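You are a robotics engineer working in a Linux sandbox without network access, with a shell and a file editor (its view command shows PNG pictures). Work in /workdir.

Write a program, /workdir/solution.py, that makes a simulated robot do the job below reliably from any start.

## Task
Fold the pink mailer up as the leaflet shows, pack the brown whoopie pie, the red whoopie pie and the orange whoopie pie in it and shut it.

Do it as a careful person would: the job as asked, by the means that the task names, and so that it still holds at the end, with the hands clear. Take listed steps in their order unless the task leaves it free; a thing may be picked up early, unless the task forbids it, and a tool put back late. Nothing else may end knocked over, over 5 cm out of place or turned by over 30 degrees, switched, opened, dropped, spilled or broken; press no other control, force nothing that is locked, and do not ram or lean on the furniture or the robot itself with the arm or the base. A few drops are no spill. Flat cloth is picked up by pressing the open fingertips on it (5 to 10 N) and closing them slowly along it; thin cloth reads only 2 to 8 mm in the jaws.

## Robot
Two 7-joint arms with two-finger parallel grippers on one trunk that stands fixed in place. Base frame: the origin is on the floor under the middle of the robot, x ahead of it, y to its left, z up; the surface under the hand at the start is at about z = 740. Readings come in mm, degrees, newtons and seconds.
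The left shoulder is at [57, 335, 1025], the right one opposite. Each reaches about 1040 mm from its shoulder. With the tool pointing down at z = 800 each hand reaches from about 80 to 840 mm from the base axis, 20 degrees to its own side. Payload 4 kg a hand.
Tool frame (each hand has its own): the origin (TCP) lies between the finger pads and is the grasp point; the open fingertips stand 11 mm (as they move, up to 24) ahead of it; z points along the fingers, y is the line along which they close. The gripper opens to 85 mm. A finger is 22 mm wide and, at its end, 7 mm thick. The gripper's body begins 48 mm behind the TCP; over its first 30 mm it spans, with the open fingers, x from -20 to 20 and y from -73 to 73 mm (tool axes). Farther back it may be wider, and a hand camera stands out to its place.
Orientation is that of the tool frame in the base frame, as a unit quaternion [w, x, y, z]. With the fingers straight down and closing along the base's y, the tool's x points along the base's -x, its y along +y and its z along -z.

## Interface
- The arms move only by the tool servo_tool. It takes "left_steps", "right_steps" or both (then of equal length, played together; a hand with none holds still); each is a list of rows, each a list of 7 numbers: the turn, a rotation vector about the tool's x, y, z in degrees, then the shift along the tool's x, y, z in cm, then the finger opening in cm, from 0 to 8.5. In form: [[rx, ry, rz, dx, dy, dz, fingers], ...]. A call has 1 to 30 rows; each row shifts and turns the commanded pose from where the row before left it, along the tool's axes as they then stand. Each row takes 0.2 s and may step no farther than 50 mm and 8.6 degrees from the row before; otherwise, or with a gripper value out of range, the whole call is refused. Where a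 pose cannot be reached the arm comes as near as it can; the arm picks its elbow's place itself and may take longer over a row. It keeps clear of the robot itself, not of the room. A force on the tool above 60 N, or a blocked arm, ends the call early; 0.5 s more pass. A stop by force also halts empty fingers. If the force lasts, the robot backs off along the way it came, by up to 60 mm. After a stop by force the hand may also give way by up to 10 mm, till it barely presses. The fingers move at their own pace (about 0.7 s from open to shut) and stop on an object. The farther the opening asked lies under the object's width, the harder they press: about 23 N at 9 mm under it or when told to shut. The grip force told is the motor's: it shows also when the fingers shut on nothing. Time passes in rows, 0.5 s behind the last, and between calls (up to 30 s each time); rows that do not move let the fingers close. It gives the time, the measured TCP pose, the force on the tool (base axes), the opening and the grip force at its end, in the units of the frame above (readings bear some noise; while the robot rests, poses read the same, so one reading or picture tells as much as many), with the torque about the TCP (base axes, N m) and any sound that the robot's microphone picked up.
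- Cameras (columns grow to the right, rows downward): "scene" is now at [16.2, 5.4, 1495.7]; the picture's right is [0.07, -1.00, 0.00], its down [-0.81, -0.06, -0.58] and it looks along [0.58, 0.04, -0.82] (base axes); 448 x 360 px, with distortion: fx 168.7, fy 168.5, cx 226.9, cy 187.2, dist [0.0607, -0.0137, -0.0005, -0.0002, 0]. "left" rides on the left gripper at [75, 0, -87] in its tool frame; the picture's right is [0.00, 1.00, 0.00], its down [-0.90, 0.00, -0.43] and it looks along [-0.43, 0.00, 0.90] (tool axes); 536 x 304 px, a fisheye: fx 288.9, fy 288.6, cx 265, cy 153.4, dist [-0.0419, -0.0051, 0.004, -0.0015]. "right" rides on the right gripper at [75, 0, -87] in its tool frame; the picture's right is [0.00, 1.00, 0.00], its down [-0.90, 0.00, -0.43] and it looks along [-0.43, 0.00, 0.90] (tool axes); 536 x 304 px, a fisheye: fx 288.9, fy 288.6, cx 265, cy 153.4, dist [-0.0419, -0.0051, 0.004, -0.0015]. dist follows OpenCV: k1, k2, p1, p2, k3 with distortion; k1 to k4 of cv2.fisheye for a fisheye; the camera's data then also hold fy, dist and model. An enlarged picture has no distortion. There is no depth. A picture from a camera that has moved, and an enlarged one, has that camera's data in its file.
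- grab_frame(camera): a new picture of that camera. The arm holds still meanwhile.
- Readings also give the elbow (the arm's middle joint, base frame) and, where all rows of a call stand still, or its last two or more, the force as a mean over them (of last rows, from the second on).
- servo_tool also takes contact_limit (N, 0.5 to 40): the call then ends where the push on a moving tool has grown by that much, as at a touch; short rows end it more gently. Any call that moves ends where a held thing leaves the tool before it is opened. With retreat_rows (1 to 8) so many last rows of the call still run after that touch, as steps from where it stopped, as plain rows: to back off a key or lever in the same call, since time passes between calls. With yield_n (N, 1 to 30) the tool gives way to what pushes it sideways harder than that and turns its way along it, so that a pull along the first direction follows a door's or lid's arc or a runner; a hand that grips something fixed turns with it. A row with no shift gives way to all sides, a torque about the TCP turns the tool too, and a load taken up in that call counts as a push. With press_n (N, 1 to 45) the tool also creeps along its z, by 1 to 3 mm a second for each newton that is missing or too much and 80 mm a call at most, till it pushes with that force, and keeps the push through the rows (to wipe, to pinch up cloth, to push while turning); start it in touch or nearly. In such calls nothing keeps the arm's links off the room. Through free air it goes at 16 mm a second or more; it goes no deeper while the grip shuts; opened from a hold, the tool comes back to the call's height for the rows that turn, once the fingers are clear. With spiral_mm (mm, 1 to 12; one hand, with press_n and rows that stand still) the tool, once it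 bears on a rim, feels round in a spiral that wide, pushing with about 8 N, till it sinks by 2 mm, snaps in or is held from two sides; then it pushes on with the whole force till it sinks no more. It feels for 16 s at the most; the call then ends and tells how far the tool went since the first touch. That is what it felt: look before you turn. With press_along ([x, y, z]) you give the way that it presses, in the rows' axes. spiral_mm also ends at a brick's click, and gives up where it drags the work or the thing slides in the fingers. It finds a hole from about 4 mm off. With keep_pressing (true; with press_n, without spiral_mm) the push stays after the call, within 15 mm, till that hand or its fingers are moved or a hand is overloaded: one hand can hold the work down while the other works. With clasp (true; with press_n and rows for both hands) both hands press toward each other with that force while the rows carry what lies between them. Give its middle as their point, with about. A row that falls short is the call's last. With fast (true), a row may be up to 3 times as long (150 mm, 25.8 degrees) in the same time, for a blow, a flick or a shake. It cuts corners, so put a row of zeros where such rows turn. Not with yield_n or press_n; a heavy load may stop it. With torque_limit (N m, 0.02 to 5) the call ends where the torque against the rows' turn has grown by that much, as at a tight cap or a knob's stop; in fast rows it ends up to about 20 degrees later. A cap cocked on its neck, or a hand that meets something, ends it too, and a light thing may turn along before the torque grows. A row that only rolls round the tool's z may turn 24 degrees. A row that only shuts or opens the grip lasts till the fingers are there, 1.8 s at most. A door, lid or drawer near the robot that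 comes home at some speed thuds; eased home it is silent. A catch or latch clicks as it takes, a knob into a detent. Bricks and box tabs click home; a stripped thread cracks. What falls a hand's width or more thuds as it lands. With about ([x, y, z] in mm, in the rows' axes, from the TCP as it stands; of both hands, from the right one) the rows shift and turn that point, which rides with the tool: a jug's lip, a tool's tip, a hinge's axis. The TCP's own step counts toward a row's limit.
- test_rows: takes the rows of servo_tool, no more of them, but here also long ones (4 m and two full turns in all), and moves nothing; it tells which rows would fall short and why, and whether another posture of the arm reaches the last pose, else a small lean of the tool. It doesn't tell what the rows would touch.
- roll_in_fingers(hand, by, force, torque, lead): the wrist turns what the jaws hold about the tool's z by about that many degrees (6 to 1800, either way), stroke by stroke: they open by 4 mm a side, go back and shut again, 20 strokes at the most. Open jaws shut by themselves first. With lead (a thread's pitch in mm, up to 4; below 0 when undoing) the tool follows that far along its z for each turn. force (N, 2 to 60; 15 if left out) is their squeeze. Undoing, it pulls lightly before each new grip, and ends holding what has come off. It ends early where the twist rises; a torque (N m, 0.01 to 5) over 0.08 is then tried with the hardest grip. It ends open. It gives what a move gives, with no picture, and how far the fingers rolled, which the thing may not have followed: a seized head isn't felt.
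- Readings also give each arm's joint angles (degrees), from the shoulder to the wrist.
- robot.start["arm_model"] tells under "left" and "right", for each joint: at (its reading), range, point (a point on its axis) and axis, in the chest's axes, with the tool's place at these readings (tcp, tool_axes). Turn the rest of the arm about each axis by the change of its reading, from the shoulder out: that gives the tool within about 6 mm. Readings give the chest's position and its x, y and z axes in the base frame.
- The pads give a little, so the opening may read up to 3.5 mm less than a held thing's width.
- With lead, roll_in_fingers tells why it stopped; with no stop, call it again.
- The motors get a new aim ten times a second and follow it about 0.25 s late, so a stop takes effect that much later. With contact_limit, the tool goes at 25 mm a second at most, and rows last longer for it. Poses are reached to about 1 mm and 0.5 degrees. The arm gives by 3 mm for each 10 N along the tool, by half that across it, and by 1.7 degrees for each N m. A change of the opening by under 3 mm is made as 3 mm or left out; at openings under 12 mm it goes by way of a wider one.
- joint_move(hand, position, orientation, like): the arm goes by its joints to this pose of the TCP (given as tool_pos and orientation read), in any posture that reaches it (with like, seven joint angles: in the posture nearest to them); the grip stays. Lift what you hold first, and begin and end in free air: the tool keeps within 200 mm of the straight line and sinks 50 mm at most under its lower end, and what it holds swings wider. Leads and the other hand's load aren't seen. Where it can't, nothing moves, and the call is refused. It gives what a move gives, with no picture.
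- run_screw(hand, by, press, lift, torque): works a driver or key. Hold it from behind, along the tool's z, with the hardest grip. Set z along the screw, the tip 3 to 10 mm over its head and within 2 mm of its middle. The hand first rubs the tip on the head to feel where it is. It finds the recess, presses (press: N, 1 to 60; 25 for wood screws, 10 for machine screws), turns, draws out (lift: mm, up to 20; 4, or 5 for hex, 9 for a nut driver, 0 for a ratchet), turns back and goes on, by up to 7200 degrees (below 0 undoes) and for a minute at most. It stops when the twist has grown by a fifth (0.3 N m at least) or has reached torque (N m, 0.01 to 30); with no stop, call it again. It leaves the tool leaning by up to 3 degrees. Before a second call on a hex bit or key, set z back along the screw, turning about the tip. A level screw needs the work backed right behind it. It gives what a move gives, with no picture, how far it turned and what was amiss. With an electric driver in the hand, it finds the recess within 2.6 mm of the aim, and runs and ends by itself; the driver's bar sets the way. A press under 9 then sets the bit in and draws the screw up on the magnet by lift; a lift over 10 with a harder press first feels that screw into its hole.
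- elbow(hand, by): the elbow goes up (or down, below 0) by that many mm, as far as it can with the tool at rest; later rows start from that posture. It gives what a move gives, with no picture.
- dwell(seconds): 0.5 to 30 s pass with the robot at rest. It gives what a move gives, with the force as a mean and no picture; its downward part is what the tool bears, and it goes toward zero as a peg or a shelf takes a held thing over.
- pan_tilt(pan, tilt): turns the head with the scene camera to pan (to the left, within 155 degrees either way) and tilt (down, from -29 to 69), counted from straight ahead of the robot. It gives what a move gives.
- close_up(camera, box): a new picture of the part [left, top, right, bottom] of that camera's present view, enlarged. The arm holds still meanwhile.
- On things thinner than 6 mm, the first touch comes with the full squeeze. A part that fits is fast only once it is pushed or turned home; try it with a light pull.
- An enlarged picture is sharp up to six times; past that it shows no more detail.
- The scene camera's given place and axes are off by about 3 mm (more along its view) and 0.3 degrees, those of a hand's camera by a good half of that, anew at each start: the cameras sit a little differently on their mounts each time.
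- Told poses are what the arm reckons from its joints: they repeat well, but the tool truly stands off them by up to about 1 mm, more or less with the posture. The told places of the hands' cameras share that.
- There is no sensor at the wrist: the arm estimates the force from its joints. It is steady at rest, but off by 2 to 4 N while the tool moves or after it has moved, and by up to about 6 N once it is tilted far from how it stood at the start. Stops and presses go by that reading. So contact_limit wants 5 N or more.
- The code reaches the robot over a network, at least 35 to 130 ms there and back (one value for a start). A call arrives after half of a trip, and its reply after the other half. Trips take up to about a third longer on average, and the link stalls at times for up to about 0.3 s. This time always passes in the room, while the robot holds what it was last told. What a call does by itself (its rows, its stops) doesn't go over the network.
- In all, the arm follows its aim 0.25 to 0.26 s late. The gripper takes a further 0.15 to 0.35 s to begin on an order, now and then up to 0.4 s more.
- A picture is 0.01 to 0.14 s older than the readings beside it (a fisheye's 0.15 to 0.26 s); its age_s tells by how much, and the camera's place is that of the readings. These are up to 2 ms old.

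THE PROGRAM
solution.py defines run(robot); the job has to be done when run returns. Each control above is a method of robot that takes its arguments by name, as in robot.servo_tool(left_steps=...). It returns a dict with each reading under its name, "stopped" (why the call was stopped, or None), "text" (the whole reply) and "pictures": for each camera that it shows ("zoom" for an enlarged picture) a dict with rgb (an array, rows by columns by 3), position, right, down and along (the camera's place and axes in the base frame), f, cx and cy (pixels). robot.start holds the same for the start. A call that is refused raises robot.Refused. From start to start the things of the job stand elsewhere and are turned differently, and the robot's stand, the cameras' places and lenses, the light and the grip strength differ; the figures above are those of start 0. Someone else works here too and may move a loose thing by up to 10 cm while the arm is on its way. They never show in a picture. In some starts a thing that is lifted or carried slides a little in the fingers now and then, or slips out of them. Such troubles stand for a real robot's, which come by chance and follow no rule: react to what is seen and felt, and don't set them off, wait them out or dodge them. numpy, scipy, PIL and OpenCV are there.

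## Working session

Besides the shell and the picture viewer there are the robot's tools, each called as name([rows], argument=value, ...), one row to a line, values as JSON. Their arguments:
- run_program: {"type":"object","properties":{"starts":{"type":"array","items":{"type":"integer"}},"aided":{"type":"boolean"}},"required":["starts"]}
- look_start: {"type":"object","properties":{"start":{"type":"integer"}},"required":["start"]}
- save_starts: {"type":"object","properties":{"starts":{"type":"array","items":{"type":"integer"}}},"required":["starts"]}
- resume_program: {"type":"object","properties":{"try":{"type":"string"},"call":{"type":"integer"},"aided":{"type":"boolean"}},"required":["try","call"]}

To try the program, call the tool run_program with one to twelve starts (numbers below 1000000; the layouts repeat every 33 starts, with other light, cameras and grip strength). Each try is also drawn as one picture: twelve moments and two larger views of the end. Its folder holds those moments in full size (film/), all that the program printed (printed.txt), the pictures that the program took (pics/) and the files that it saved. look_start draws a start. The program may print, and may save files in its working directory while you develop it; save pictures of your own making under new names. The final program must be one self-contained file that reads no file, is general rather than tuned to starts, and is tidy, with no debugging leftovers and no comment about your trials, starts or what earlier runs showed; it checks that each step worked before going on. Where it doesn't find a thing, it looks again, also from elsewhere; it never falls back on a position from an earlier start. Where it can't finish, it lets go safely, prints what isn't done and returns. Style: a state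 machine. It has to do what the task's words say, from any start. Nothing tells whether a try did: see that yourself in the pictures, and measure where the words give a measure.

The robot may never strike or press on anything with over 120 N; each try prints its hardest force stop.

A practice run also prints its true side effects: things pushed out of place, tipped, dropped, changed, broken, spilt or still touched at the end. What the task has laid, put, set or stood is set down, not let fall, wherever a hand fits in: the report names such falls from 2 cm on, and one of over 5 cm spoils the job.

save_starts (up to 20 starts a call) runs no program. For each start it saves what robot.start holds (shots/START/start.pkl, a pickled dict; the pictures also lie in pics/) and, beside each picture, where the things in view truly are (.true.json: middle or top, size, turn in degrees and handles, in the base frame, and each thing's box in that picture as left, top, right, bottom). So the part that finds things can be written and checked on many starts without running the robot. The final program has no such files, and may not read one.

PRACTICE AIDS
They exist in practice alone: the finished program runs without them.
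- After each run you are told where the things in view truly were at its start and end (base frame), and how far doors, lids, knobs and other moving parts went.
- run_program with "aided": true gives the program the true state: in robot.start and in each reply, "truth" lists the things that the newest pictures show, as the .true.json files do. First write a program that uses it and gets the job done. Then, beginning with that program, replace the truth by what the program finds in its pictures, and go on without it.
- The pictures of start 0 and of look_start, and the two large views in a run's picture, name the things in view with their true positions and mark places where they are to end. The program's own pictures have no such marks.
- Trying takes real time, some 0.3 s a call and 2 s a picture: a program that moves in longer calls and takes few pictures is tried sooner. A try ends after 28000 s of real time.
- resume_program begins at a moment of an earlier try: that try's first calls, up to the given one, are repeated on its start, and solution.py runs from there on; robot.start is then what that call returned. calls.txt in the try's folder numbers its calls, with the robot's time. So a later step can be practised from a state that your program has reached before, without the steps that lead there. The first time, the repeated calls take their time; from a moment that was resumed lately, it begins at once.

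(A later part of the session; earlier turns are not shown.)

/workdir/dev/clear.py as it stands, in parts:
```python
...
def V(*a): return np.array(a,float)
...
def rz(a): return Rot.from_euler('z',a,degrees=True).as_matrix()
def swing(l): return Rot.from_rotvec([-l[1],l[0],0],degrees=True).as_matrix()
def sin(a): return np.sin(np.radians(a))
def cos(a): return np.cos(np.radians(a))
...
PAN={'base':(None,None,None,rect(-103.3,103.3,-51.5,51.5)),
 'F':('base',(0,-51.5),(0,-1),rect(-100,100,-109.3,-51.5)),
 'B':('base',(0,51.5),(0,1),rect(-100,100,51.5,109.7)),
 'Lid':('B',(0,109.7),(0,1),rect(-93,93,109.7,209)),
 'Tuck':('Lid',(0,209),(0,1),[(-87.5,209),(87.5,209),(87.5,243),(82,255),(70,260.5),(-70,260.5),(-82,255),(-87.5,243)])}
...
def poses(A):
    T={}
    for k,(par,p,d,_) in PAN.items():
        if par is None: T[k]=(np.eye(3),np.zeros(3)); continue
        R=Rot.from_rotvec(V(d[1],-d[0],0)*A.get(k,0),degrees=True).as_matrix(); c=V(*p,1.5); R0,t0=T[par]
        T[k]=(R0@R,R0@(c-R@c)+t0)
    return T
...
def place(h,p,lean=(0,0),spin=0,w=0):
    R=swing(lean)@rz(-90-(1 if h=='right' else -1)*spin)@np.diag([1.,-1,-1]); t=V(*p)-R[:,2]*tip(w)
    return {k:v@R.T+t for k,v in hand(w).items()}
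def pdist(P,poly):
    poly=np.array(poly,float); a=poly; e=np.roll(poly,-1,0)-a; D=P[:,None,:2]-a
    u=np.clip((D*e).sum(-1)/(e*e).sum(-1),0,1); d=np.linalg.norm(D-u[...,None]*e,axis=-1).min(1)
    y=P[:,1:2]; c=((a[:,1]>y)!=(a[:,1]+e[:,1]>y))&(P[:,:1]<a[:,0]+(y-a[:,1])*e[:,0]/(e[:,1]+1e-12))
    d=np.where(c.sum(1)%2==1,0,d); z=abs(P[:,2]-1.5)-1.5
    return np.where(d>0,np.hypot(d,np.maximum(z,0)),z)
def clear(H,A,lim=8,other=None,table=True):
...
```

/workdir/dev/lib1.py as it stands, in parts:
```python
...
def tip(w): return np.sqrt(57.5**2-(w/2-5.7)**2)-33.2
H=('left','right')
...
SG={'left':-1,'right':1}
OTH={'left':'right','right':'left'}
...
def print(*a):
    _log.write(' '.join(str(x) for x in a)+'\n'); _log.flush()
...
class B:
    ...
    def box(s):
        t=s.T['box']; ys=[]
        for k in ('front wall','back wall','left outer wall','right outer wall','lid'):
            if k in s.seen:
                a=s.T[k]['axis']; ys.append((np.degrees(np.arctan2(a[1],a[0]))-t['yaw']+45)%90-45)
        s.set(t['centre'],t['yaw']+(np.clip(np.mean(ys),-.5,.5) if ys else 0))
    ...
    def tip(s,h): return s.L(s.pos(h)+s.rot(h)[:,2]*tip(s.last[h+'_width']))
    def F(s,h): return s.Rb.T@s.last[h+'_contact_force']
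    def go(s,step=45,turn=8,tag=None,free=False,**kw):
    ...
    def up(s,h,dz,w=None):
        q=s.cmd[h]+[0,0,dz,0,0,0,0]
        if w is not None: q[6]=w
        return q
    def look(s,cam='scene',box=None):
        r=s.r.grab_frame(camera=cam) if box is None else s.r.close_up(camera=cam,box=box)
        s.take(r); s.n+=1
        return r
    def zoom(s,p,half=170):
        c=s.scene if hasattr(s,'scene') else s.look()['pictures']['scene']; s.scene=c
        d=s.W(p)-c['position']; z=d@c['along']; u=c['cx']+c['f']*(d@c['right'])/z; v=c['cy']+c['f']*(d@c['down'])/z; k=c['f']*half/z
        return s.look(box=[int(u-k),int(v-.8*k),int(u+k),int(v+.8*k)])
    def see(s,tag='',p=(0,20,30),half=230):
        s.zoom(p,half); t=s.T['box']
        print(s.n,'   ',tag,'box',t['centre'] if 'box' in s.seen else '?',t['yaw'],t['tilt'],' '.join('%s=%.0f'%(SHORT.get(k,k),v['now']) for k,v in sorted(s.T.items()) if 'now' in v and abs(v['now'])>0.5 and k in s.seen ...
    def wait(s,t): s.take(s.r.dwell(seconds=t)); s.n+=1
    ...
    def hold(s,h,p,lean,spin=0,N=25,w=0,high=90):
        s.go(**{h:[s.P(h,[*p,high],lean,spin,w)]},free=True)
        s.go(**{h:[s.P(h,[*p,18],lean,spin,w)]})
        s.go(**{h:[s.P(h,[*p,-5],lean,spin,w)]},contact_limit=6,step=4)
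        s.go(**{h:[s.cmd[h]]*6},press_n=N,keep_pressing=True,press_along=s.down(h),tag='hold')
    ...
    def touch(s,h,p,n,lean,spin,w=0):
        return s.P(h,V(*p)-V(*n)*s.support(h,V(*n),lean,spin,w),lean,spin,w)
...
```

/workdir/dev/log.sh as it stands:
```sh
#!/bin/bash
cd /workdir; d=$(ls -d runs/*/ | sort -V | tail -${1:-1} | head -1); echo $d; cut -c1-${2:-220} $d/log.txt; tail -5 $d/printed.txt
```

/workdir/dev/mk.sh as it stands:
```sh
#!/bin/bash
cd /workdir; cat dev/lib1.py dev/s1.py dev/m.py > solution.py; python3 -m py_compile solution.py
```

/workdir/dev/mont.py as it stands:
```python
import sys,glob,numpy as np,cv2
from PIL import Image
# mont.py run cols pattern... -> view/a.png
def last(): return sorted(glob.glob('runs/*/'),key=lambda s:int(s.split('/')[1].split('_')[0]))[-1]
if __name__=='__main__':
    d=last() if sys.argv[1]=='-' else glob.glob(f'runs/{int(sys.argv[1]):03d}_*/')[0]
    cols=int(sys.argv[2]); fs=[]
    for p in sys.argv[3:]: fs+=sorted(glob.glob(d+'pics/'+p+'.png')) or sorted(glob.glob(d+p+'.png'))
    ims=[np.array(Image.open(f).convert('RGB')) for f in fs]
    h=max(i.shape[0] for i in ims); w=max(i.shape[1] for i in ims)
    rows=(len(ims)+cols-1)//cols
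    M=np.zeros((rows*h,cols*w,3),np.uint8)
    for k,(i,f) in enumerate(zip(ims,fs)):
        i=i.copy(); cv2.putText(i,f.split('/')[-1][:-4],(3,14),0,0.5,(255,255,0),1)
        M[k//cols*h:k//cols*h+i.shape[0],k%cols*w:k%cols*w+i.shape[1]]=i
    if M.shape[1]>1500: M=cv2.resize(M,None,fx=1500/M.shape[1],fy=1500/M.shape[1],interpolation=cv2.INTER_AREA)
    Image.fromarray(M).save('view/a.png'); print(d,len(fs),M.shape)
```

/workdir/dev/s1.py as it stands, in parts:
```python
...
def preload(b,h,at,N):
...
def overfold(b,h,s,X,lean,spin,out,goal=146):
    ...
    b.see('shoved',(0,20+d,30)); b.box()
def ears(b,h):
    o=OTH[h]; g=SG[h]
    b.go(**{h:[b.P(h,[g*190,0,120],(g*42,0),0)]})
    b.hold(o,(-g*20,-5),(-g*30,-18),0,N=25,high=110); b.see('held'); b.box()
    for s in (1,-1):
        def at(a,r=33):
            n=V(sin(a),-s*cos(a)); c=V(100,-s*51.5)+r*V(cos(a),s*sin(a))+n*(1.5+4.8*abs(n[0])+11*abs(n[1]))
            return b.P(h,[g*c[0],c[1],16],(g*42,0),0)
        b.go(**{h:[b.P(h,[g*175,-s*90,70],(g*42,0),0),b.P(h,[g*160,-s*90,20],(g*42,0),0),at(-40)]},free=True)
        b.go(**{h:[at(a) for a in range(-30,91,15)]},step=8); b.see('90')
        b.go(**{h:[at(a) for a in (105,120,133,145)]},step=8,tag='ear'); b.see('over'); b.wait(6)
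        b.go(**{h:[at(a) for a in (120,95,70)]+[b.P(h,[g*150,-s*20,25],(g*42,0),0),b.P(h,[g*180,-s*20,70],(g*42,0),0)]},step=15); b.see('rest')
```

View /workdir/view/a.png

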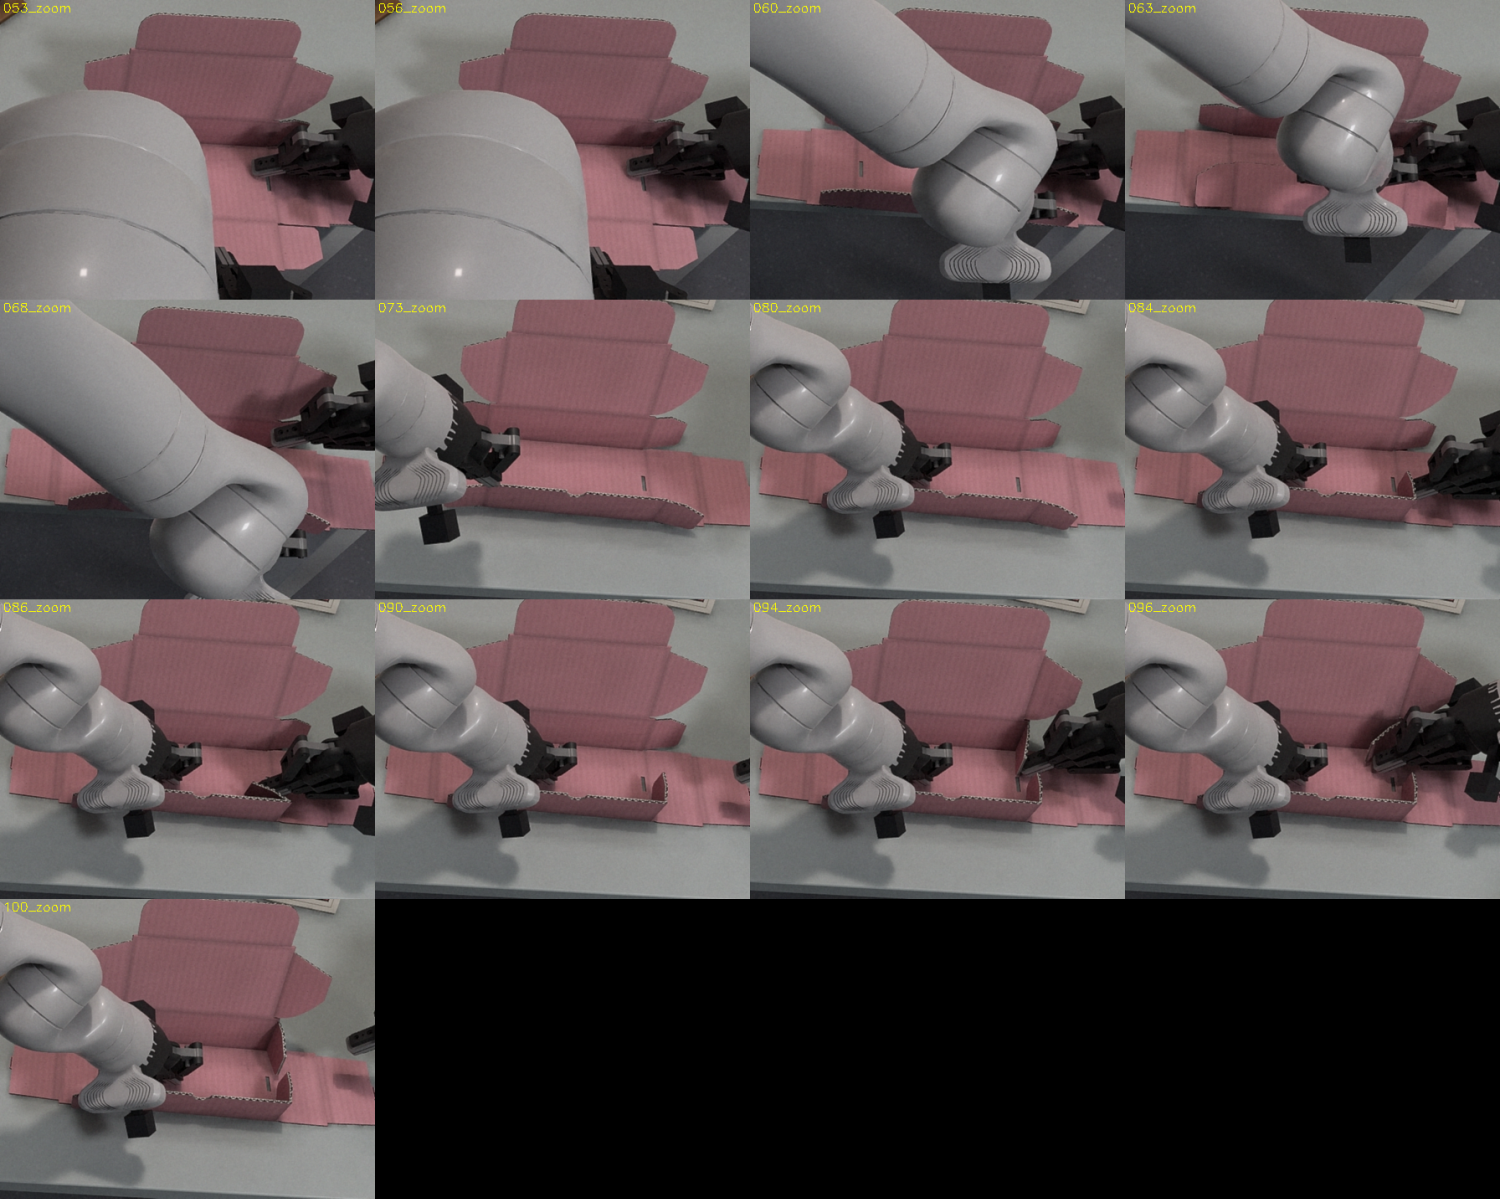

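```bash
cd /workdir
cat dev/e2.py; cat > /tmp/t.py <<'E'
import sys; sys.path.insert(0,'/workdir/dev')
from clear import *
R,L='right','left'
A=dict(B=84,F=84,Lid=-10,Rbe=-15,Lbe=-15,Rfe=-9,Lfe=-9)
def sup(h,n,lean,spin,w=0):
    Rr=swing(lean)@rz(-90-(1 if h=='right' else -1)*spin)@np.diag([1.,-1,-1]); m=Rr.T@n
    return max(11*abs(m[0])+(w/2+6.5)*abs(m[1]),7.5*abs(m[0])+(w/2+13)*abs(m[1])-5*m[2])
def ear(s,a,lean,spin,r=33,z=16):
    n=V(-sin(a),s*cos(a),0); return V(100,-s*51.5,z)+r*V(cos(a),s*sin(a),0)-n*(1.5+sup(R,n,lean,spin))
for lean,spin in (((50,0),90),((58,0),0)):
  print(lean,spin)
  for a in (-35,0,45,90,120,143):
    print(a,clear(place(R,ear(-1,a,lean,spin),lean,spin),dict(A,Rbe=a),lim=6))
for lean,spin in (((50,0),90),((42,0),0),((42,-10),0)):
  print('front',lean,spin)
  for a in (90,120,143):
    print(a,clear(place(R,ear(1,a,lean,spin),lean,spin),dict(A,Rbe=84,Rfe=a),lim=6))
A.update(Rbe=84,Rfe=84,Lbe=84,Lfe=84)
for p,l in (((-20,-5),(-30,-18)),((-35,0),(-25,-15)),((-30,5),(-20,-22))):
    print('holder',p,l,clear(place(L,(*p,7),l,0),A,lim=12,other=place(R,(65,5,62),(0,-12),0)))
E
python3 /tmp/t.py
```

```text
def run(robot):
    b=B(robot); b.box(); t0=time.time()
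    D0=rz(90)@DOWN
    # photograph the right fingers with the left camera
    b.go(right=[b.P([150,0,250],D0,30)],left=[b.P([-10,0,230],ry(-65)@DOWN,85)],tag='pose')
    r=b.look('left'); 
    r=b.look('left',[170,40,370,240]); 
    b.go(right=[b.P([150,0,250],rz(-70)@D0,30)],tag='pose')
    r=b.look('left',[170,40,370,240]); 
    r=b.look('right',[200,130,330,260]); 
    b.go(left=[b.P([-100,0,200],ry(-25)@D0,0)],right=[b.P([240,0,200],D0,0)],tag=None)
    Lh=ry(-25)@D0
    b.go(left=[b.P([-30,0,15],Lh,0)],right=[b.P([232+7,30,15],D0,0)],tag='low')
    b.go(left=[b.P([-30,0,-5],Lh,0)],contact_limit=6,step=4,tag='touch')
    b.go(left=[b.cmd['left']]*8,press_n=25,keep_pressing=True,press_along=list(b.rot('left').T@[0,0,-1.]),tag='press')
    for z in (3,1,0,-1): b.go(right=[b.P([237,30,z],D0,0)]*2,tag='z%d'%z)
    for x in (235,233,232,231,230,229,228): b.go(right=[b.P([x,30,-0.5],D0,0)]*2,tag='x%d'%x)
    for z in (2,5,10,20,30):
        x=103.3+np.sqrt((228-7-103.3)**2-z*z)+7
        b.go(right=[b.P([x,30,z],D0,0)],step=3,tag='lift')
        b.look(box=[220,170,320,250]); b.angles()
    print('real',time.time()-t0)
(50, 0) 90
-35 Rbe:foll- 4.4,pad+ 0.8,pad- -1.5
0 Rbe:pad- -1.5
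45 Ro:pad+ 4.6,pad- 4.6 | Rbe:pad+ 3.3,pad- -1.4
90 Ro:pad+ 4.6,pad- 4.6 | Rbe:pad+ -0.0,pad- -0.0
120 base:pad+ 4.6,pad- 4.6 | Ro:pad+ 5.6,pad- 5.6 | Rbe:pad+ 1.1,pad- 4.4
143 base:pad+ 4.6,pad- 4.6 | B:foll+ 5.8 | Rbe:foll+ 5.3,pad+ 1.9
(58, 0) 0
-35 Rbe:pad+ -1.5,pad- -1.5
0 Ro:pad- 5.8 | Rbe:pad+ -1.5,pad- -1.5
45 Ro:pad- 4.6 | Ri:coup- 5.9 | Rbe:pad+ -1.4,pad- 1.5
90 Ro:pad- 4.6 | Ri:coup- 4.4 | Rbe:pad+ -0.0,pad- 3.4
120 base:pad- 4.6 | Ro:pad- 4.6 | Ri:coup- 4.4 | Rbe:pad+ 1.0,pad- 3.7
143 base:pad- 4.6 | Ri:coup- 4.4 | Rbe:pad+ 1.6,pad- 3.2
front (50, 0) 90
90 Ro:pad+ 4.6,pad- 4.6 | Rfe:pad+ -0.0,pad- -0.0
120 base:pad+ 4.6,pad- 4.6 | Ro:pad+ 5.6,pad- 5.6 | Rfe:pad+ 4.4,pad- 1.1
143 base:pad+ 4.6,pad- 4.6 | F:foll- 5.8 | Rfe:foll- 5.3,pad- 1.9 | Rbe:coup+ 3.7,foll+ 2.9
front (42, 0) 0
90 Rfe:pad+ -0.0
120 Rfe:pad+ 0.9,pad- 4.9
143 Rfe:pad+ 1.5,pad- 4.0
front (42, -10) 0
90 Rfe:pad+ 0.0
120 Rfe:pad+ 0.8,pad- 5.0
143 Rfe:foll+ 5.2,knuck+ 4.4,pad+ 1.3,pad- 4.2
holder (-20, -5) (-30, -18) base:pad+ -1.4,pad- 0.8 | F:knuck+ 9.4,knuck- 11.3 | Lfe:body -1.3,coup+ -1.4 | table:pad+ 0.6 | hands:coup- 30
holder (-35, 0) (-25, -15) base:pad+ -1.5,pad- 1.2 | Lfe:body 10.2,coup+ -1.0 | table:pad+ 1.5 | hands:coup- 34
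holder (-30, 5) (-20, -22) base:pad+ -1.5,pad- -0.0 | Lfe:body 8.8,coup+ -1.1 | table:pad+ 0.8 | hands:coup- 27
```

```bash
cd /workdir && cat > /tmp/t.py <<'E'
import sys,itertools; sys.path.insert(0,'/workdir/dev')
from clear import *
R,L='right','left'
A=dict(B=86,F=88,Lid=-8,Rbe=84,Rfe=84,Lbe=84,Lfe=84)
T=poses(A)
oth=cKDTree(np.concatenate([v for H in (place(R,(68,5,66),(-8,-12),0),place(R,(92,5,66),(-8,-12),0,55),place(R,(88,5,20),(0,-12),0,40)) for v in H.values()]))
res=[]
for X,Y,lx,ly,sp in itertools.product((-45,-30,-15),(0,12),(-5,-12,-20,-28),(-12,-20,-28),(0,25,-25)):
    P=np.concatenate(list(place(L,(X,Y,7),(lx,ly),sp).values()))[::3]; m=99
    for k in ('F','B','Lid','Tuck','Lw','Lfe','Lbe'):
        Q=(P-T[k][1])@T[k][0]; Q=Q[abs(Q[:,2])<30]
        if len(Q): m=min(m,pdist(Q,PAN[k][3]).min())
    res.append((round(min(m,oth.query(P)[0].min()/2),1),round(m,1),X,Y,lx,ly,sp))
for r in sorted(res)[::-1][:12]: print(r)
E
python3 /tmp/t.py
```

```text
(np.float64(13.1), np.float64(13.8), -45, 0, -12, -12, -25)
(np.float64(12.9), np.float64(12.9), -30, 0, -20, -12, -25)
(np.float64(12.4), np.float64(12.4), -45, 12, -12, -20, -25)
(np.float64(10.7), np.float64(10.7), -30, 12, -20, -20, -25)
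(np.float64(9.7), np.float64(9.7), -45, 12, -12, -12, -25)
(np.float64(9.3), np.float64(17.2), -15, 12, -20, -20, -25)
(np.float64(9.0), np.float64(9.0), -45, 12, -12, -12, 0)
(np.float64(8.7), np.float64(15.7), -15, 0, -20, -12, -25)
(np.float64(7.8), np.float64(15.7), -30, 12, -12, -20, -25)
(np.float64(7.8), np.float64(7.8), -15, 0, -28, -12, -25)
(np.float64(7.5), np.float64(14.5), -45, 12, -5, -20, -25)
(np.float64(7.4), np.float64(7.4), -30, 12, -20, -12, -25)
```

```bash
cd /workdir && python3 - <<'E'
s=open('dev/s1.py').read()
s=s[:s.index('def ears(')]+'''def brace(b,o):
    g=SG[o]
    b.hold(o,(g*42,3),(g*13,-15),-25,N=25,high=110); b.see('held'); b.box()
def ears(b,h):
    o=OTH[h]; g=SG[h]
    b.go(**{h:[b.P(h,[g*200,0,120],(g*50,0),90)]})
    brace(b,o)
    for s,ln,sp in ((-1,(g*50,0),90),(1,(g*50,-8),90)):
        def at(a,r=33):
            n=V(-g*sin(a),s*cos(a),0)
            return b.touch(h,V(g*(100+r*cos(a)),s*(r*sin(a)-51.5),17)-1.5*n,n,ln,sp)
        b.go(**{h:[b.P(h,[g*205,-s*100,70],ln,sp),b.P(h,[g*175,-s*100,20],ln,sp),at(-40)]},free=True)
        b.go(**{h:[at(a) for a in (*range(-30,121,15),133,145)]},step=8,tag='ear'); b.see('over'); b.wait(6)
        b.go(**{h:[at(a) for a in (120,95,70)]+[b.P(h,[g*150,-s*20,25],ln,sp),b.P(h,[g*190,-s*20,70],ln,sp)]},step=15); b.see('rest')
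def lift(b,h):
    g=SG[h]; E=121.4
    d=preload(b,h,lambda d,z:b.P(h,[g*(224.7+11+d),28,z],(0,0),90),6)
    def at(th,pre,below): return b.P(h,[g*(103.3+E*cos(th)+1.5*sin(th)+11+pre),28*min(1,(100-th)/50),1.5+E*sin(th)-below],(0,-12*np.clip(th/45-.5,0,1)),90)
    b.go(**{h:[at(4,d,3.3),at(10,d,4),at(16,d*.6,6),at(22,0,9)]},step=3,tag='lift'); b.see('22',(g*100,0,30),150)
    b.go(**{h:[at(a,0,min(22,a/2)) for a in range(30,91,10)]},step=10,tag='lift'); b.see('90',(g*100,0,30),150)
    b.wait(3)
    b.go(**{h:[at(a,0,22) for a in range(80,29,-10)]+[b.P(h,[g*260,0,60],(0,0),90)]},step=20); b.see('rest',(g*100,0,30),150)
def roll(b,h):
    g=SG[h]; E=121.4; ly=-12; Y=5; see=lambda t:b.see(t,(g*90,0,30),130)
    def at(th): return b.P(h,[g*(103.3+E*cos(th)+1.5*sin(th)+13),Y,1.5+E*sin(th)-22],(0,ly),0)
    b.go(**{h:[b.P(h,[g*260,0,60],(0,ly),0),at(25)]},free=True)
    b.go(**{h:[at(a) for a in range(30,91,10)]},step=10,tag='up'); see('90')
    def over(f):
        n=V(-g*cos(f),0,-sin(f))
        return b.touch(h,V(g*(103.3-40*sin(f)),Y,59.5+40*cos(f)+5*sin(f))-1.5*n,n,(-g*8*f/90,ly),0)
    b.go(**{h:[over(f) for f in range(10,51,10)]},step=5,tag='over'); see('50')
    b.go(**{h:[over(f) for f in range(60,91,10)]},step=5,tag='over'); see('flat')
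    def jaw(xi,xo,z,lx=0): return b.P(h,[g*(xi+xo)/2,Y,z+(xo-xi)/2*sin(-lx)],(g*lx,ly),0,xo-xi)
    b.go(**{h:[jaw(64,64+w,67,-8) for w in (14,24,34,44,54,54)]},tag='open'); see('open')
    b.go(**{h:[jaw(64,118,55,-4),jaw(64,118,45)]},step=4,tag='down'); see('down')
    b.go(**{h:[jaw(64,112,45),jaw(65,106,43),jaw(68,105.5,30),jaw(72,105.5,22)]},step=3,tag='down'); see('down')
    b.go(**{h:[jaw(x,105,20) for x in (76,80,84,88,88)]},tag='close'); see('close')
    b.go(**{h:[jaw(x,105,20) for x in (92,92,95,95)]+[b.P(h,[g*100,Y,20],(0,ly),0,0)]*4},tag='shut'); see('shut')
'''
open('dev/s1.py','w').write(s)
E
cat > dev/m.py <<'E'
def main(b):
    b.look(); b.box()
    ears(b,R)
    b.go(left=[b.up(L,120)],right=[b.P(R,[220,0,150],(20,0),0)],free=True)
    ears(b,L)
    b.go(right=[b.up(R,120),b.P(R,[240,28,130],(0,0),90)],left=[b.P(L,[-190,0,130],(-30,-10),0)],free=True)
    brace(b,L); lift(b,R); roll(b,R)
E
dev/mk.sh; sed -n 55,60p runs/029_start17/calls.txt
```

```text
55 94.0 s servo_tool
56 97.6 s servo_tool
57 99.7 s servo_tool
58 99.8 s close_up
59 101.1 s servo_tool
60 102.5 s servo_tool
```

resume_program(try="029_start17", call=58, aided=true)

```text
start 17: the program ran to its end; ended at 263 s after 77 calls; force stops 0; side effects: pie box is still touched; pie box right back ear is still touched; picture: runs/030_start17/film.png
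truly, at the start (base frame, mm): pink mailer middle [457.0, -144.0, 741.0], turned -88.0 degrees; brown whoopie pie middle [658.0, 90.0, 766.0], turned 121.0 degrees; pink mailer inside top [461.0, -144.0, 743.0], turned -88.0 degrees; red whoopie pie middle [599.0, 150.0, 766.0], turned 135.0 degrees; orange whoopie pie middle [540.0, 209.0, 766.0], turned 149.0 degrees; berry cream round middle [670.0, 328.0, 750.0], turned 90.0 degrees; pink mailer right outer wall middle [461.0, -277.0, 741.0], turned to -0.0 degrees (shut 90.0, open 0.0); pink mailer right back ear middle [539.0, -265.0, 741.0], turned to 0.0 degrees (shut 90.0, open 0.0); pink mailer right wall top middle [461.0, -309.0, 741.0], turned to -0.0 degrees (shut 90.0, open 0.0); serving board middle [599.0, 150.0, 745.0], turned 135.0 degrees; vanilla cream round middle [671.0, 412.0, 750.0], turned 90.0 degrees; pink mailer back wall middle [538.0, -142.0, 741.0], turned to -0.0 degrees (shut 90.0, open 0.0); pink mailer right inner wall middle [462.0, -341.0, 741.0], turned to -0.0 degrees (shut 90.0, open 0.0); pink mailer right front ear middle [381.0, -269.0, 741.0], turned to -0.0 degrees (shut 90.0, open 0.0); pink mailer right lid wing middle [620.0, -253.0, 741.0], turned to 0.0 degrees (shut 90.0, open 0.0); pink mailer front wall middle [377.0, -147.0, 741.0], turned to 0.0 degrees (shut 90.0, open 0.0)
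truly, at the end (base frame, mm): pink mailer middle [500.0, -194.0, 741.0], turned -93.0 degrees; brown whoopie pie middle [658.0, 90.0, 766.0], turned 121.0 degrees; pink mailer inside top [504.0, -194.0, 743.0], turned -93.0 degrees; red whoopie pie middle [599.0, 150.0, 766.0], turned 135.0 degrees; orange whoopie pie middle [540.0, 209.0, 766.0], turned 149.0 degrees; pink mailer right back ear middle [528.0, -295.0, 771.0], turned to 91.0 degrees (shut 90.0, open 0.0); pink mailer right front ear middle [461.0, -297.0, 772.0], turned to 77.9 degrees (shut 90.0, open 0.0); pink mailer right outer wall middle [494.0, -326.0, 742.0], turned to 0.3 degrees (shut 90.0, open 0.0); pink mailer left front ear middle [471.0, -90.0, 772.0], turned to 82.3 degrees (shut 90.0, open 0.0); pink mailer left back ear middle [537.0, -91.0, 771.0], turned to 79.3 degrees (shut 90.0, open 0.0); pink mailer front wall middle [444.0, -191.0, 770.0], turned to 80.5 degrees (shut 90.0, open 0.0); pink mailer back wall middle [555.0, -196.0, 770.0], turned to 83.6 degrees (shut 90.0, open 0.0); pink mailer right wall top middle [493.0, -359.0, 742.0], turned to 0.1 degrees (shut 90.0, open 0.0); pink mailer left outer wall middle [506.0, -61.0, 742.0], turned to 0.1 degrees (shut 90.0, open 0.0); pink mailer right lid wing middle [567.0, -310.0, 847.0], turned to 0.0 degrees (shut 90.0, open 0.0); pink mailer right inner wall middle [492.0, -390.0, 742.0], turned to 0.2 degrees (shut 90.0, open 0.0)
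truly, parts that move: pink mailer right outer wall turns from 90 (shut) to 0 (open) degrees: -0 at the start, -0 to 0.3 on the way, 0.3 at the end; pink mailer right back ear turns from 90 (shut) to 0 (open) degrees: 0 at the start, -15.4 to 138.1 on the way, 91 at the end; pink mailer right wall top turns from 90 (shut) to 0 (open) degrees: -0 at the start, -0 to 0.1 on the way, 0.1 at the end; pink mailer back wall turns from 90 (shut) to 0 (open) degrees: -0 at the start, -0 to 86 on the way, 83.6 at the end; pink mailer right inner wall turns from 90 (shut) to 0 (open) degrees: -0 at the start, -0 to 0.2 on the way, 0.2 at the end; pink mailer right front ear turns from 90 (shut) to 0 (open) degrees: -0 at the start, -21.8 to 139.3 on the way, 77.9 at the end; pink mailer right lid wing turns from 90 (shut) to 0 (open) degrees: 0 at the start, 0 to 0 on the way, 0 at the end; pink mailer front wall turns from 90 (shut) to 0 (open) degrees: 0 at the start, -1.4 to 144.2 on the way, 80.5 at the end
```

```bash
cd /workdir && dev/log.sh; python3 dev/mont.py - 5 '*zoom'
```

```text
runs/030_start17/
6 hold l t111 tip [-42.5   3.5   6.3] err [ 0.4  0.3 -0.8] F [-6.7 -6.6 25.6] w 0.0 16.8 q7 109.4 
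8     held box [498.0, -191.0, 741.0] -93.0 0 B=81 F=85 Lbe=-15 Lfe=-9 Lid=-10
10 ear r t119 tip [80.  23.4 17.1] err [-0.3  1.1  0.1] F [ 0.3 -1.6  2.6] w 0.0 21.3 q7 94.1 
11     over box [498.0, -192.0, 741.0] -93.0 0 B=83 F=85 Lbe=-15 Lfe=-9 Lid=-10 Rbe=138 Rfe=-9
14     rest box [498.0, -192.0, 741.0] -93.0 0 B=82 F=85 Lbe=-15 Lfe=-9 Lid=-10 Rbe=81
16 ear r t136 tip [ 81.9 -21.1  17.2] err [ 1.  -0.   0.2] F [-0.1 -0.3  1.6] w 0.0 21.7 q7 96.7 
17     over box [499.0, -192.0, 741.0] -92.0 0 B=82 F=84 Lbe=-15 Lfe=-9 Lid=-10 Rbe=81 Rfe=139
20     rest box [499.0, -193.0, 741.0] -93.0 0 B=82 F=82 Lbe=-15 Lfe=-9 Lid=-10 Rfe=81
26 hold r t162 tip [42.6  4.2  5.9] err [ 0.  -0.1 -0.5] F [ 3.8 -4.5 24.1] w 0.0 17.6 q7 114.0 
27     held box [498.0, -192.0, 741.0] -92.0 0 B=82 F=82 Lid=-10 Rbe=81 Rfe=81
29 ear l t169 tip [-80.5  21.4  17. ] err [-0.3 -0.8 -0. ] F [ 0.2 -1.1  1.7] w 0.0 22.2 q7 65.3 
30     over box [498.0, -192.0, 741.0] -92.0 0 B=86 F=82 Lbe=136 Lfe=-9 Rbe=81 Rfe=81
33     rest box [499.0, -192.0, 741.0] -92.0 0 B=84 F=82 Lbe=79 Lid=-10 Rbe=81 Rfe=81
35 ear l t188 tip [-80.1 -21.6  16.4] err [ 0.9 -0.3 -0.5] F [-1.1  1.5  2.7] w 0.0 22.2 q7 62.4 
36     over box [499.0, -192.0, 741.0] -92.0 0 B=84 F=84 Lbe=79 Lfe=140 Lid=-10 Rbe=81 Rfe=81
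39     rest box [499.0, -192.0, 741.0] -92.0 0 B=84 F=82 Lfe=82 Lid=-10 Rbe=81 Rfe=81
45 hold l t214 tip [-41.6   4.3   6.5] err [ 1.1  0.8 -0.6] F [-5.3 -4.6 25.6] w 0.0 17.2 q7 108.9 
46     held box [499.0, -192.0, 741.0] -92.0 0 B=83 F=82 Lbe=79 Lfe=82 Lid=-10 Rfe=81
preload right d -4.8 f0 2.2 f 6.7 [236.   28.7  -0. ]
54 lift r t225 tip [226.8  27.9  38.1] err [-0.7 -0.2  0.1] F [ 0.5 -0.1 -0.5] w 0.0 22.2 q7 61.0 
55     22 box [500.0, -193.0, 741.0] -92.0 0 B=83 F=82 Lbe=79 Lfe=82 Lid=-10 Rbe=81
56 lift r t230 tip [115.7   5.2 100.5] err [-0.2 -0.4 -0.4] F [0.1 0.9 0.2] w 0.0 22.0 q7 41.5 
57     90 box [500.0, -193.0, 741.0] -92.0 0 B=83 F=82 Lbe=79 Lfe=82 Lid=-10 Rbe=81 Rfe=81
60     rest box [500.0, -193.0, 741.0] -92.0 0 B=83 F=82 Lbe=79 Lfe=82 Lid=-10
62 up r t246 tip [118.6   5.8 100.9] err [0.7 0.7 0. ] F [-0.6  0.2 -0.7] w 0.0 21.8 q7 116.7 
63     90 box [500.0, -193.0, 741.0] -92.0 0 B=83 F=82 Lbe=79 Lfe=82 Lid=-10 Rbe=81 Rfe=81
64 over r t248 tip [78.7  5.9 95.8] err [0.7 1.  0.4] F [ 0.9  0.3 -0.4] w 0.0 21.6 q7 108.4 
65     50 box [500.0, -194.0, 741.0] -93.0 0 B=83 F=82 Lbe=79 Lfe=82 Lid=-10 Rbe=81 Rfe=81
66 over r t251 tip [63.1  5.5 68.9] err [-0.3  0.5 -0.2] F [ 0.8 -0.3  0.4] w 0.0 22.1 q7 101.1 
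67     flat box [500.0, -194.0, 741.0] -93.0 0 B=83 F=82 Lbe=79 Lfe=82 Lid=-10 Rbe=81 Rfe=81
68 open r t253 tip [90.8  6.2 70.7] err [-0.2  1.1 -0.1] F [-1.2 -0.2 -0.3] w 54.1 0.0 q7 103.3 
69     open box [500.0, -194.0, 741.0] -93.0 0 B=83 F=82 Lbe=79 Lfe=82 Lid=-10 Rbe=81 Rfe=81
70 down r t255 tip [91.2  6.3 45.5] err [0.3 1.4 0.5] F [0.6 0.9 0.2] w 54.1 0.1 q7 105.0 
71     down box [500.0, -194.0, 741.0] -93.0 0 B=83 F=82 Lbe=79 Lfe=82 Lid=-10 Rbe=81 Rfe=81
72 down r t258 tip [89.1  6.3 21.7] err [ 0.4  1.4 -0.4] F [1.3 0.4 1.2] w 34.7 0.5 q7 101.1 
73     down box [500.0, -194.0, 741.0] -93.0 0 B=84 F=81 Lbe=79 Lfe=82 Lid=-10 Rbe=86 Rfe=80
74 close r t260 tip [96.9  6.1 19.2] err [ 0.4  1.1 -0.8] F [-0.3 -0.9 -0.1] w 17.2 0.2 q7 101.6 
75     close box [500.0, -194.0, 741.0] -93.0 0 B=84 F=81 Lbe=79 Lfe=82 Lid=-10 Rbe=87 Rfe=78
76 shut r t262 tip [101.2   6.1  19.6] err [ 1.1  1.  -0.3] F [ 1.6 -0.2  1.4] w 3.2 21.5 q7 101.6 
77     shut box [500.0, -194.0, 741.0] -93.0 0 B=84 F=80 Lbe=79 Lfe=82 Lid=-10 Rbe=91 Rfe=78
runs/030_start17/ 23 (1199, 1500, 3)
```

```bash
cd /workdir && cat > dev/m.py <<'E'
def main(b):
    b.look(); b.box(); h=R; g=1
    for sp,half,zc,pre,lx,step in ((90,11,-.3,4,0,3),(90,11,-.3,4,0,1),(0,6.5,-.3,4,0,3),(0,6.5,-.3,2,0,3),(0,6.5,-1.8,4,0,3),(0,6.5,-.3,4,4,3),(0,6.5,-.3,4,-3,3),(90,11,-.3,4,4,3),(90,11,-.3,4,-3,3)):
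        b.see('',(100,0,30),200); b.box()
        at=lambda d,z: b.P(h,[224.7+half+d,28,z+half*abs(sin(lx))],(lx,0),sp)
        b.go(right=[at(9,30)],free=True); b.go(right=[at(7,6)]); b.go(right=[at(4,zc)],step=3); f0=b.F(h); t0=b.tip(h)
        b.go(right=[at(-pre,zc)],step=2); print('VAR',sp,zc,pre,lx,step,'f0',f0,'z0 %.1f'%t0[2],'F',b.F(h),'d %.1f'%(b.tip(h)[0]-224.7-half),'z %.1f'%b.tip(h)[2])
        for z in (2,5,12):
            b.go(right=[at(-pre,z)],step=step); b.zoom((150,0,0),120); print('    z',z,'F',b.F(h),'d %.1f z %.1f'%(b.tip(h)[0]-224.7-half,b.tip(h)[2]),[b.T['right '+k]['now'] for k in ('outer wall','wall top','inner wall')])
        b.go(right=[at(9,14)],step=4)
E
dev/mk.sh; sed -n 103,106p runs/030_start17/calls.txt
```

```text
103 213.7 s servo_tool
104 213.8 s close_up
105 215.6 s servo_tool
106 216.4 s servo_tool
```

resume_program(try="030_start17", call=104, aided=true)

```text
start 17: the program ran to its end; ended at 305 s after 110 calls; force stops 0; side effects: pie box is still touched; picture: runs/031_start17/film.png
truly, at the start (base frame, mm): pink mailer middle [457.0, -144.0, 741.0], turned -88.0 degrees; brown whoopie pie middle [658.0, 90.0, 766.0], turned 121.0 degrees; pink mailer inside top [461.0, -144.0, 743.0], turned -88.0 degrees; red whoopie pie middle [599.0, 150.0, 766.0], turned 135.0 degrees; orange whoopie pie middle [540.0, 209.0, 766.0], turned 149.0 degrees; berry cream round middle [670.0, 328.0, 750.0], turned 90.0 degrees; pink mailer right outer wall middle [461.0, -277.0, 741.0], turned to -0.0 degrees (shut 90.0, open 0.0); pink mailer right back ear middle [539.0, -265.0, 741.0], turned to 0.0 degrees (shut 90.0, open 0.0); pink mailer right wall top middle [461.0, -309.0, 741.0], turned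 to -0.0 degrees (shut 90.0, open 0.0); serving board middle [599.0, 150.0, 745.0], turned 135.0 degrees; vanilla cream round middle [671.0, 412.0, 750.0], turned 90.0 degrees; pink mailer back wall middle [538.0, -142.0, 741.0], turned to -0.0 degrees (shut 90.0, open 0.0); pink mailer right inner wall middle [462.0, -341.0, 741.0], turned to -0.0 degrees (shut 90.0, open 0.0); pink mailer right front ear middle [381.0, -269.0, 741.0], turned to -0.0 degrees (shut 90.0, open 0.0); pink mailer right lid wing middle [620.0, -253.0, 741.0], turned to 0.0 degrees (shut 90.0, open 0.0); pink mailer front wall middle [377.0, -147.0, 741.0], turned to 0.0 degrees (shut 90.0, open 0.0)
truly, at the end (base frame, mm): pink mailer middle [500.0, -194.0, 741.0], turned -93.0 degrees; brown whoopie pie middle [658.0, 90.0, 766.0], turned 121.0 degrees; pink mailer inside top [504.0, -194.0, 743.0], turned -93.0 degrees; red whoopie pie middle [599.0, 150.0, 766.0], turned 135.0 degrees; orange whoopie pie middle [540.0, 209.0, 766.0], turned 149.0 degrees; pink mailer left front ear middle [472.0, -90.0, 772.0], turned to 82.3 degrees (shut 90.0, open 0.0); pink mailer right inner wall middle [492.0, -390.0, 743.0], turned to 1.0 degrees (shut 90.0, open 0.0); pink mailer left back ear middle [538.0, -92.0, 771.0], turned to 79.3 degrees (shut 90.0, open 0.0); pink mailer front wall middle [445.0, -192.0, 770.0], turned to 81.8 degrees (shut 90.0, open 0.0); pink mailer back wall middle [555.0, -196.0, 770.0], turned to 83.3 degrees (shut 90.0, open 0.0); pink mailer left outer wall middle [506.0, -62.0, 742.0], turned to 0.1 degrees (shut 90.0, open 0.0); pink mailer right wall top middle [493.0, -359.0, 742.0], turned to 0.9 degrees (shut 90.0, open 0.0); pink mailer lid middle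 [573.0, -197.0, 847.0], turned to -10.1 degrees (shut 90.0, open 0.0); pink mailer left wall top middle [508.0, -29.0, 742.0], turned to 0.0 degrees (shut 90.0, open 0.0); pink mailer right outer wall middle [494.0, -326.0, 742.0], turned to 0.2 degrees (shut 90.0, open 0.0); pink mailer left lid wing middle [578.0, -84.0, 847.0], turned to 0.1 degrees (shut 90.0, open 0.0)
truly, parts that move: pink mailer right outer wall turns from 90 (shut) to 0 (open) degrees: -0 at the start, -0 to 4.4 on the way, 0.2 at the end; pink mailer right back ear turns from 90 (shut) to 0 (open) degrees: 0 at the start, -15.4 to 138.1 on the way, 80.9 at the end; pink mailer right wall top turns from 90 (shut) to 0 (open) degrees: -0 at the start, -0 to 3.6 on the way, 0.9 at the end; pink mailer back wall turns from 90 (shut) to 0 (open) degrees: -0 at the start, -0 to 85.8 on the way, 83.3 at the end; pink mailer right inner wall turns from 90 (shut) to 0 (open) degrees: -0 at the start, -0 to 3.2 on the way, 1 at the end; pink mailer right front ear turns from 90 (shut) to 0 (open) degrees: -0 at the start, -9.1 to 139.3 on the way, 81.2 at the end; pink mailer right lid wing turns from 90 (shut) to 0 (open) degrees: 0 at the start, 0 to 0 on the way, 0 at the end; pink mailer front wall turns from 90 (shut) to 0 (open) degrees: 0 at the start, 0 to 85.4 on the way, 81.8 at the end
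```

```bash
cd /workdir && dev/log.sh 1 110
```

```text
runs/031_start17/
3      box [499.0, -193.0, 741.0] -92.0 0 B=83 F=82 Lbe=79 Lfe=82 Lid=-10
VAR 90 -0.3 4 0 3 f0 [0.1 0.5 0.3] z0 -0.4 F [ 5.6 -0.8  2.2] d -0.7 z -0.3
    z 2 F [ 5.8 -0.7 -0.4] d -0.8 z 1.4 [0.7, -0.0, -0.0]
    z 5 F [ 4.7 -0.2 -0.6] d -0.9 z 4.4 [1.9, 0.4, 0.1]
    z 12 F [3.  0.4 0.8] d -1.1 z 11.0 [3.5, 2.0, 1.6]
15      box [500.0, -193.0, 741.0] -92.0 0 B=83 F=82 Lbe=79 Lfe=82 Lid=-10 Ri=1 Rt=1
VAR 90 -0.3 4 0 1 f0 [ 1.2 -1.   1.1] z0 -0.2 F [ 5.7 -0.7  0.5] d -0.3 z -0.1
    z 2 F [ 5.  -0.5  0.8] d -0.4 z 1.7 [1.0, 1.1, 1.2]
    z 5 F [4.9 0.1 0.2] d -0.7 z 5.7 [2.6, 1.5, 1.2]
    z 12 F [ 3.2 -0.1  0.7] d -1.3 z 12.3 [4.4, 3.0, 2.6]
27      box [500.0, -193.0, 741.0] -92.0 0 B=83 F=82 Lbe=79 Lfe=82 Lid=-10 Ri=1 Rt=1
VAR 0 -0.3 4 0 3 f0 [ 0.1  0.2 -0.6] z0 -0.2 F [4.4 1.4 0.5] d -1.1 z -0.2
    z 2 F [4.9 0.9 0. ] d -1.1 z 1.8 [1.2, 0.9, 1.0]
    z 5 F [4.4 1.1 0.5] d -1.2 z 4.7 [2.4, 1.0, 1.0]
    z 12 F [ 2.7  0.8 -0.8] d -2.0 z 11.8 [4.4, 2.7, 2.4]
39      box [500.0, -193.0, 741.0] -92.0 0 B=83 F=82 Lbe=79 Lfe=82 Lid=-10 Ri=1 Rt=1
VAR 0 -0.3 2 0 3 f0 [-0.3 -0.9  2.8] z0 -0.1 F [2.2 1.2 2.3] d -0.4 z -0.3
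    z 2 F [3.5 1.  1.1] d -0.7 z 0.7 [0.4, 0.9, 1.1]
    z 5 F [3.2 1.4 0.6] d -0.7 z 3.6 [1.9, 0.9, 1.1]
    z 12 F [ 1.6 -0.9 -0.7] d -1.1 z 11.3 [4.4, 2.3, 1.9]
51      box [500.0, -193.0, 741.0] -92.0 0 B=83 F=82 Lbe=79 Lfe=82 Lid=-10 Ri=1 Rt=1
VAR 0 -1.8 4 0 3 f0 [2.5 1.  3.3] z0 -0.1 F [ 5.8 -0.6  4.1] d -0.6 z -0.2
    z 2 F [ 5.2  1.2 -0.8] d -0.8 z 1.2 [0.7, 1.0, 1.1]
    z 5 F [ 5.5  1.3 -0.4] d -1.4 z 4.3 [1.9, 1.5, 1.3]
    z 12 F [4.3 2.  0.5] d -1.7 z 11.0 [3.7, 3.1, 2.7]
63      box [500.0, -194.0, 741.0] -93.0 0 B=83 F=82 Lbe=79 Lfe=82 Lid=-10 Ri=1 Rt=1
VAR 0 -0.3 4 4 3 f0 [-1.3  0.4  0.8] z0 0.6 F [4.5 0.6 0. ] d -1.7 z 0.0
    z 2 F [4.1 1.9 0.3] d -1.8 z 2.2 [1.1, 0.7, 0.9]
    z 5 F [4.4 1.4 0.7] d -2.2 z 5.2 [2.0, 1.4, 1.2]
    z 12 F [ 3.5 -0.2  0.3] d -2.7 z 11.8 [3.7, 2.9, 2.6]
75      box [500.0, -194.0, 741.0] -93.0 0 B=83 F=82 Lbe=79 Lfe=82 Lid=-10 Ri=1 Rt=1
VAR 0 -0.3 4 -3 3 f0 [0.4 0.4 3.1] z0 -0.1 F [ 5.7 -0.9  2. ] d -1.5 z -0.1
    z 2 F [5.9 0.4 0.2] d -1.3 z 0.8 [0.5, 0.9, 1.0]
    z 5 F [ 4.9 -0.6  1. ] d -1.4 z 4.2 [2.0, 1.1, 1.0]
    z 12 F [4.8 1.8 0.2] d -2.5 z 11.2 [3.7, 2.9, 2.6]
87      box [500.0, -194.0, 741.0] -93.0 0 B=83 F=82 Lbe=79 Lfe=82 Lid=-10 Ri=1 Rt=1
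VAR 90 -0.3 4 4 3 f0 [ 1.1 -1.1  4.2] z0 0.4 F [5.6 0.7 1. ] d -0.9 z 0.4
    z 2 F [6.1 1.7 0.7] d -0.6 z 2.1 [0.9, 0.9, 0.9]
    z 5 F [5.6 0.8 0. ] d -0.9 z 5.2 [2.3, 0.9, 0.9]
    z 12 F [5.2 1.3 0.2] d -1.7 z 12.6 [3.5, 3.6, 3.2]
99      box [500.0, -194.0, 741.0] -93.0 0 B=83 F=82 Lbe=79 Lfe=82 Lid=-10 Ri=1 Rt=1
VAR 90 -0.3 4 -3 3 f0 [ 0.7 -0.1  1.1] z0 0.4 F [5.2 0.5 2.3] d -0.3 z 0.5
    z 2 F [ 5.1  1.3 -1. ] d -0.5 z 2.1 [0.9, 0.9, 1.0]
    z 5 F [5.6 0.9 0.9] d -0.5 z 5.4 [2.3, 1.1, 1.0]
    z 12 F [4.8 0.  0.2] d -1.3 z 12.2 [3.7, 3.3, 2.9]
```

```bash
cd /workdir
python3 - <<'E'
s=open('dev/s1.py').read()
s=s.replace("""    d=preload(b,h,lambda d,z:b.P(h,[g*(224.7+11+d),28,z],(0,0),90),6)
""","""    e=lambda d,z:b.P(h,[g*(224.7+11+d),28,z],(0,0),90); d=-4
    b.go(**{h:[e(9,30)]},free=True); b.go(**{h:[e(7,6)]}); b.go(**{h:[e(5,0),e(d,0)]},step=3,tag='pre')
""").replace("at(4,d,3.3),at(10,d,4),at(16,d*.6,6),at(22,0,9)","at(4,d,1.5),at(10,d,2),at(16,d*.7,5),at(22,d*.3,9)")
open('dev/s1.py','w').write(s)
E
cat > dev/m.py <<'E'
def main(b):
    b.see(); b.box(); lift(b,R); roll(b,R)
E
dev/mk.sh
```

```text
(no output)
```

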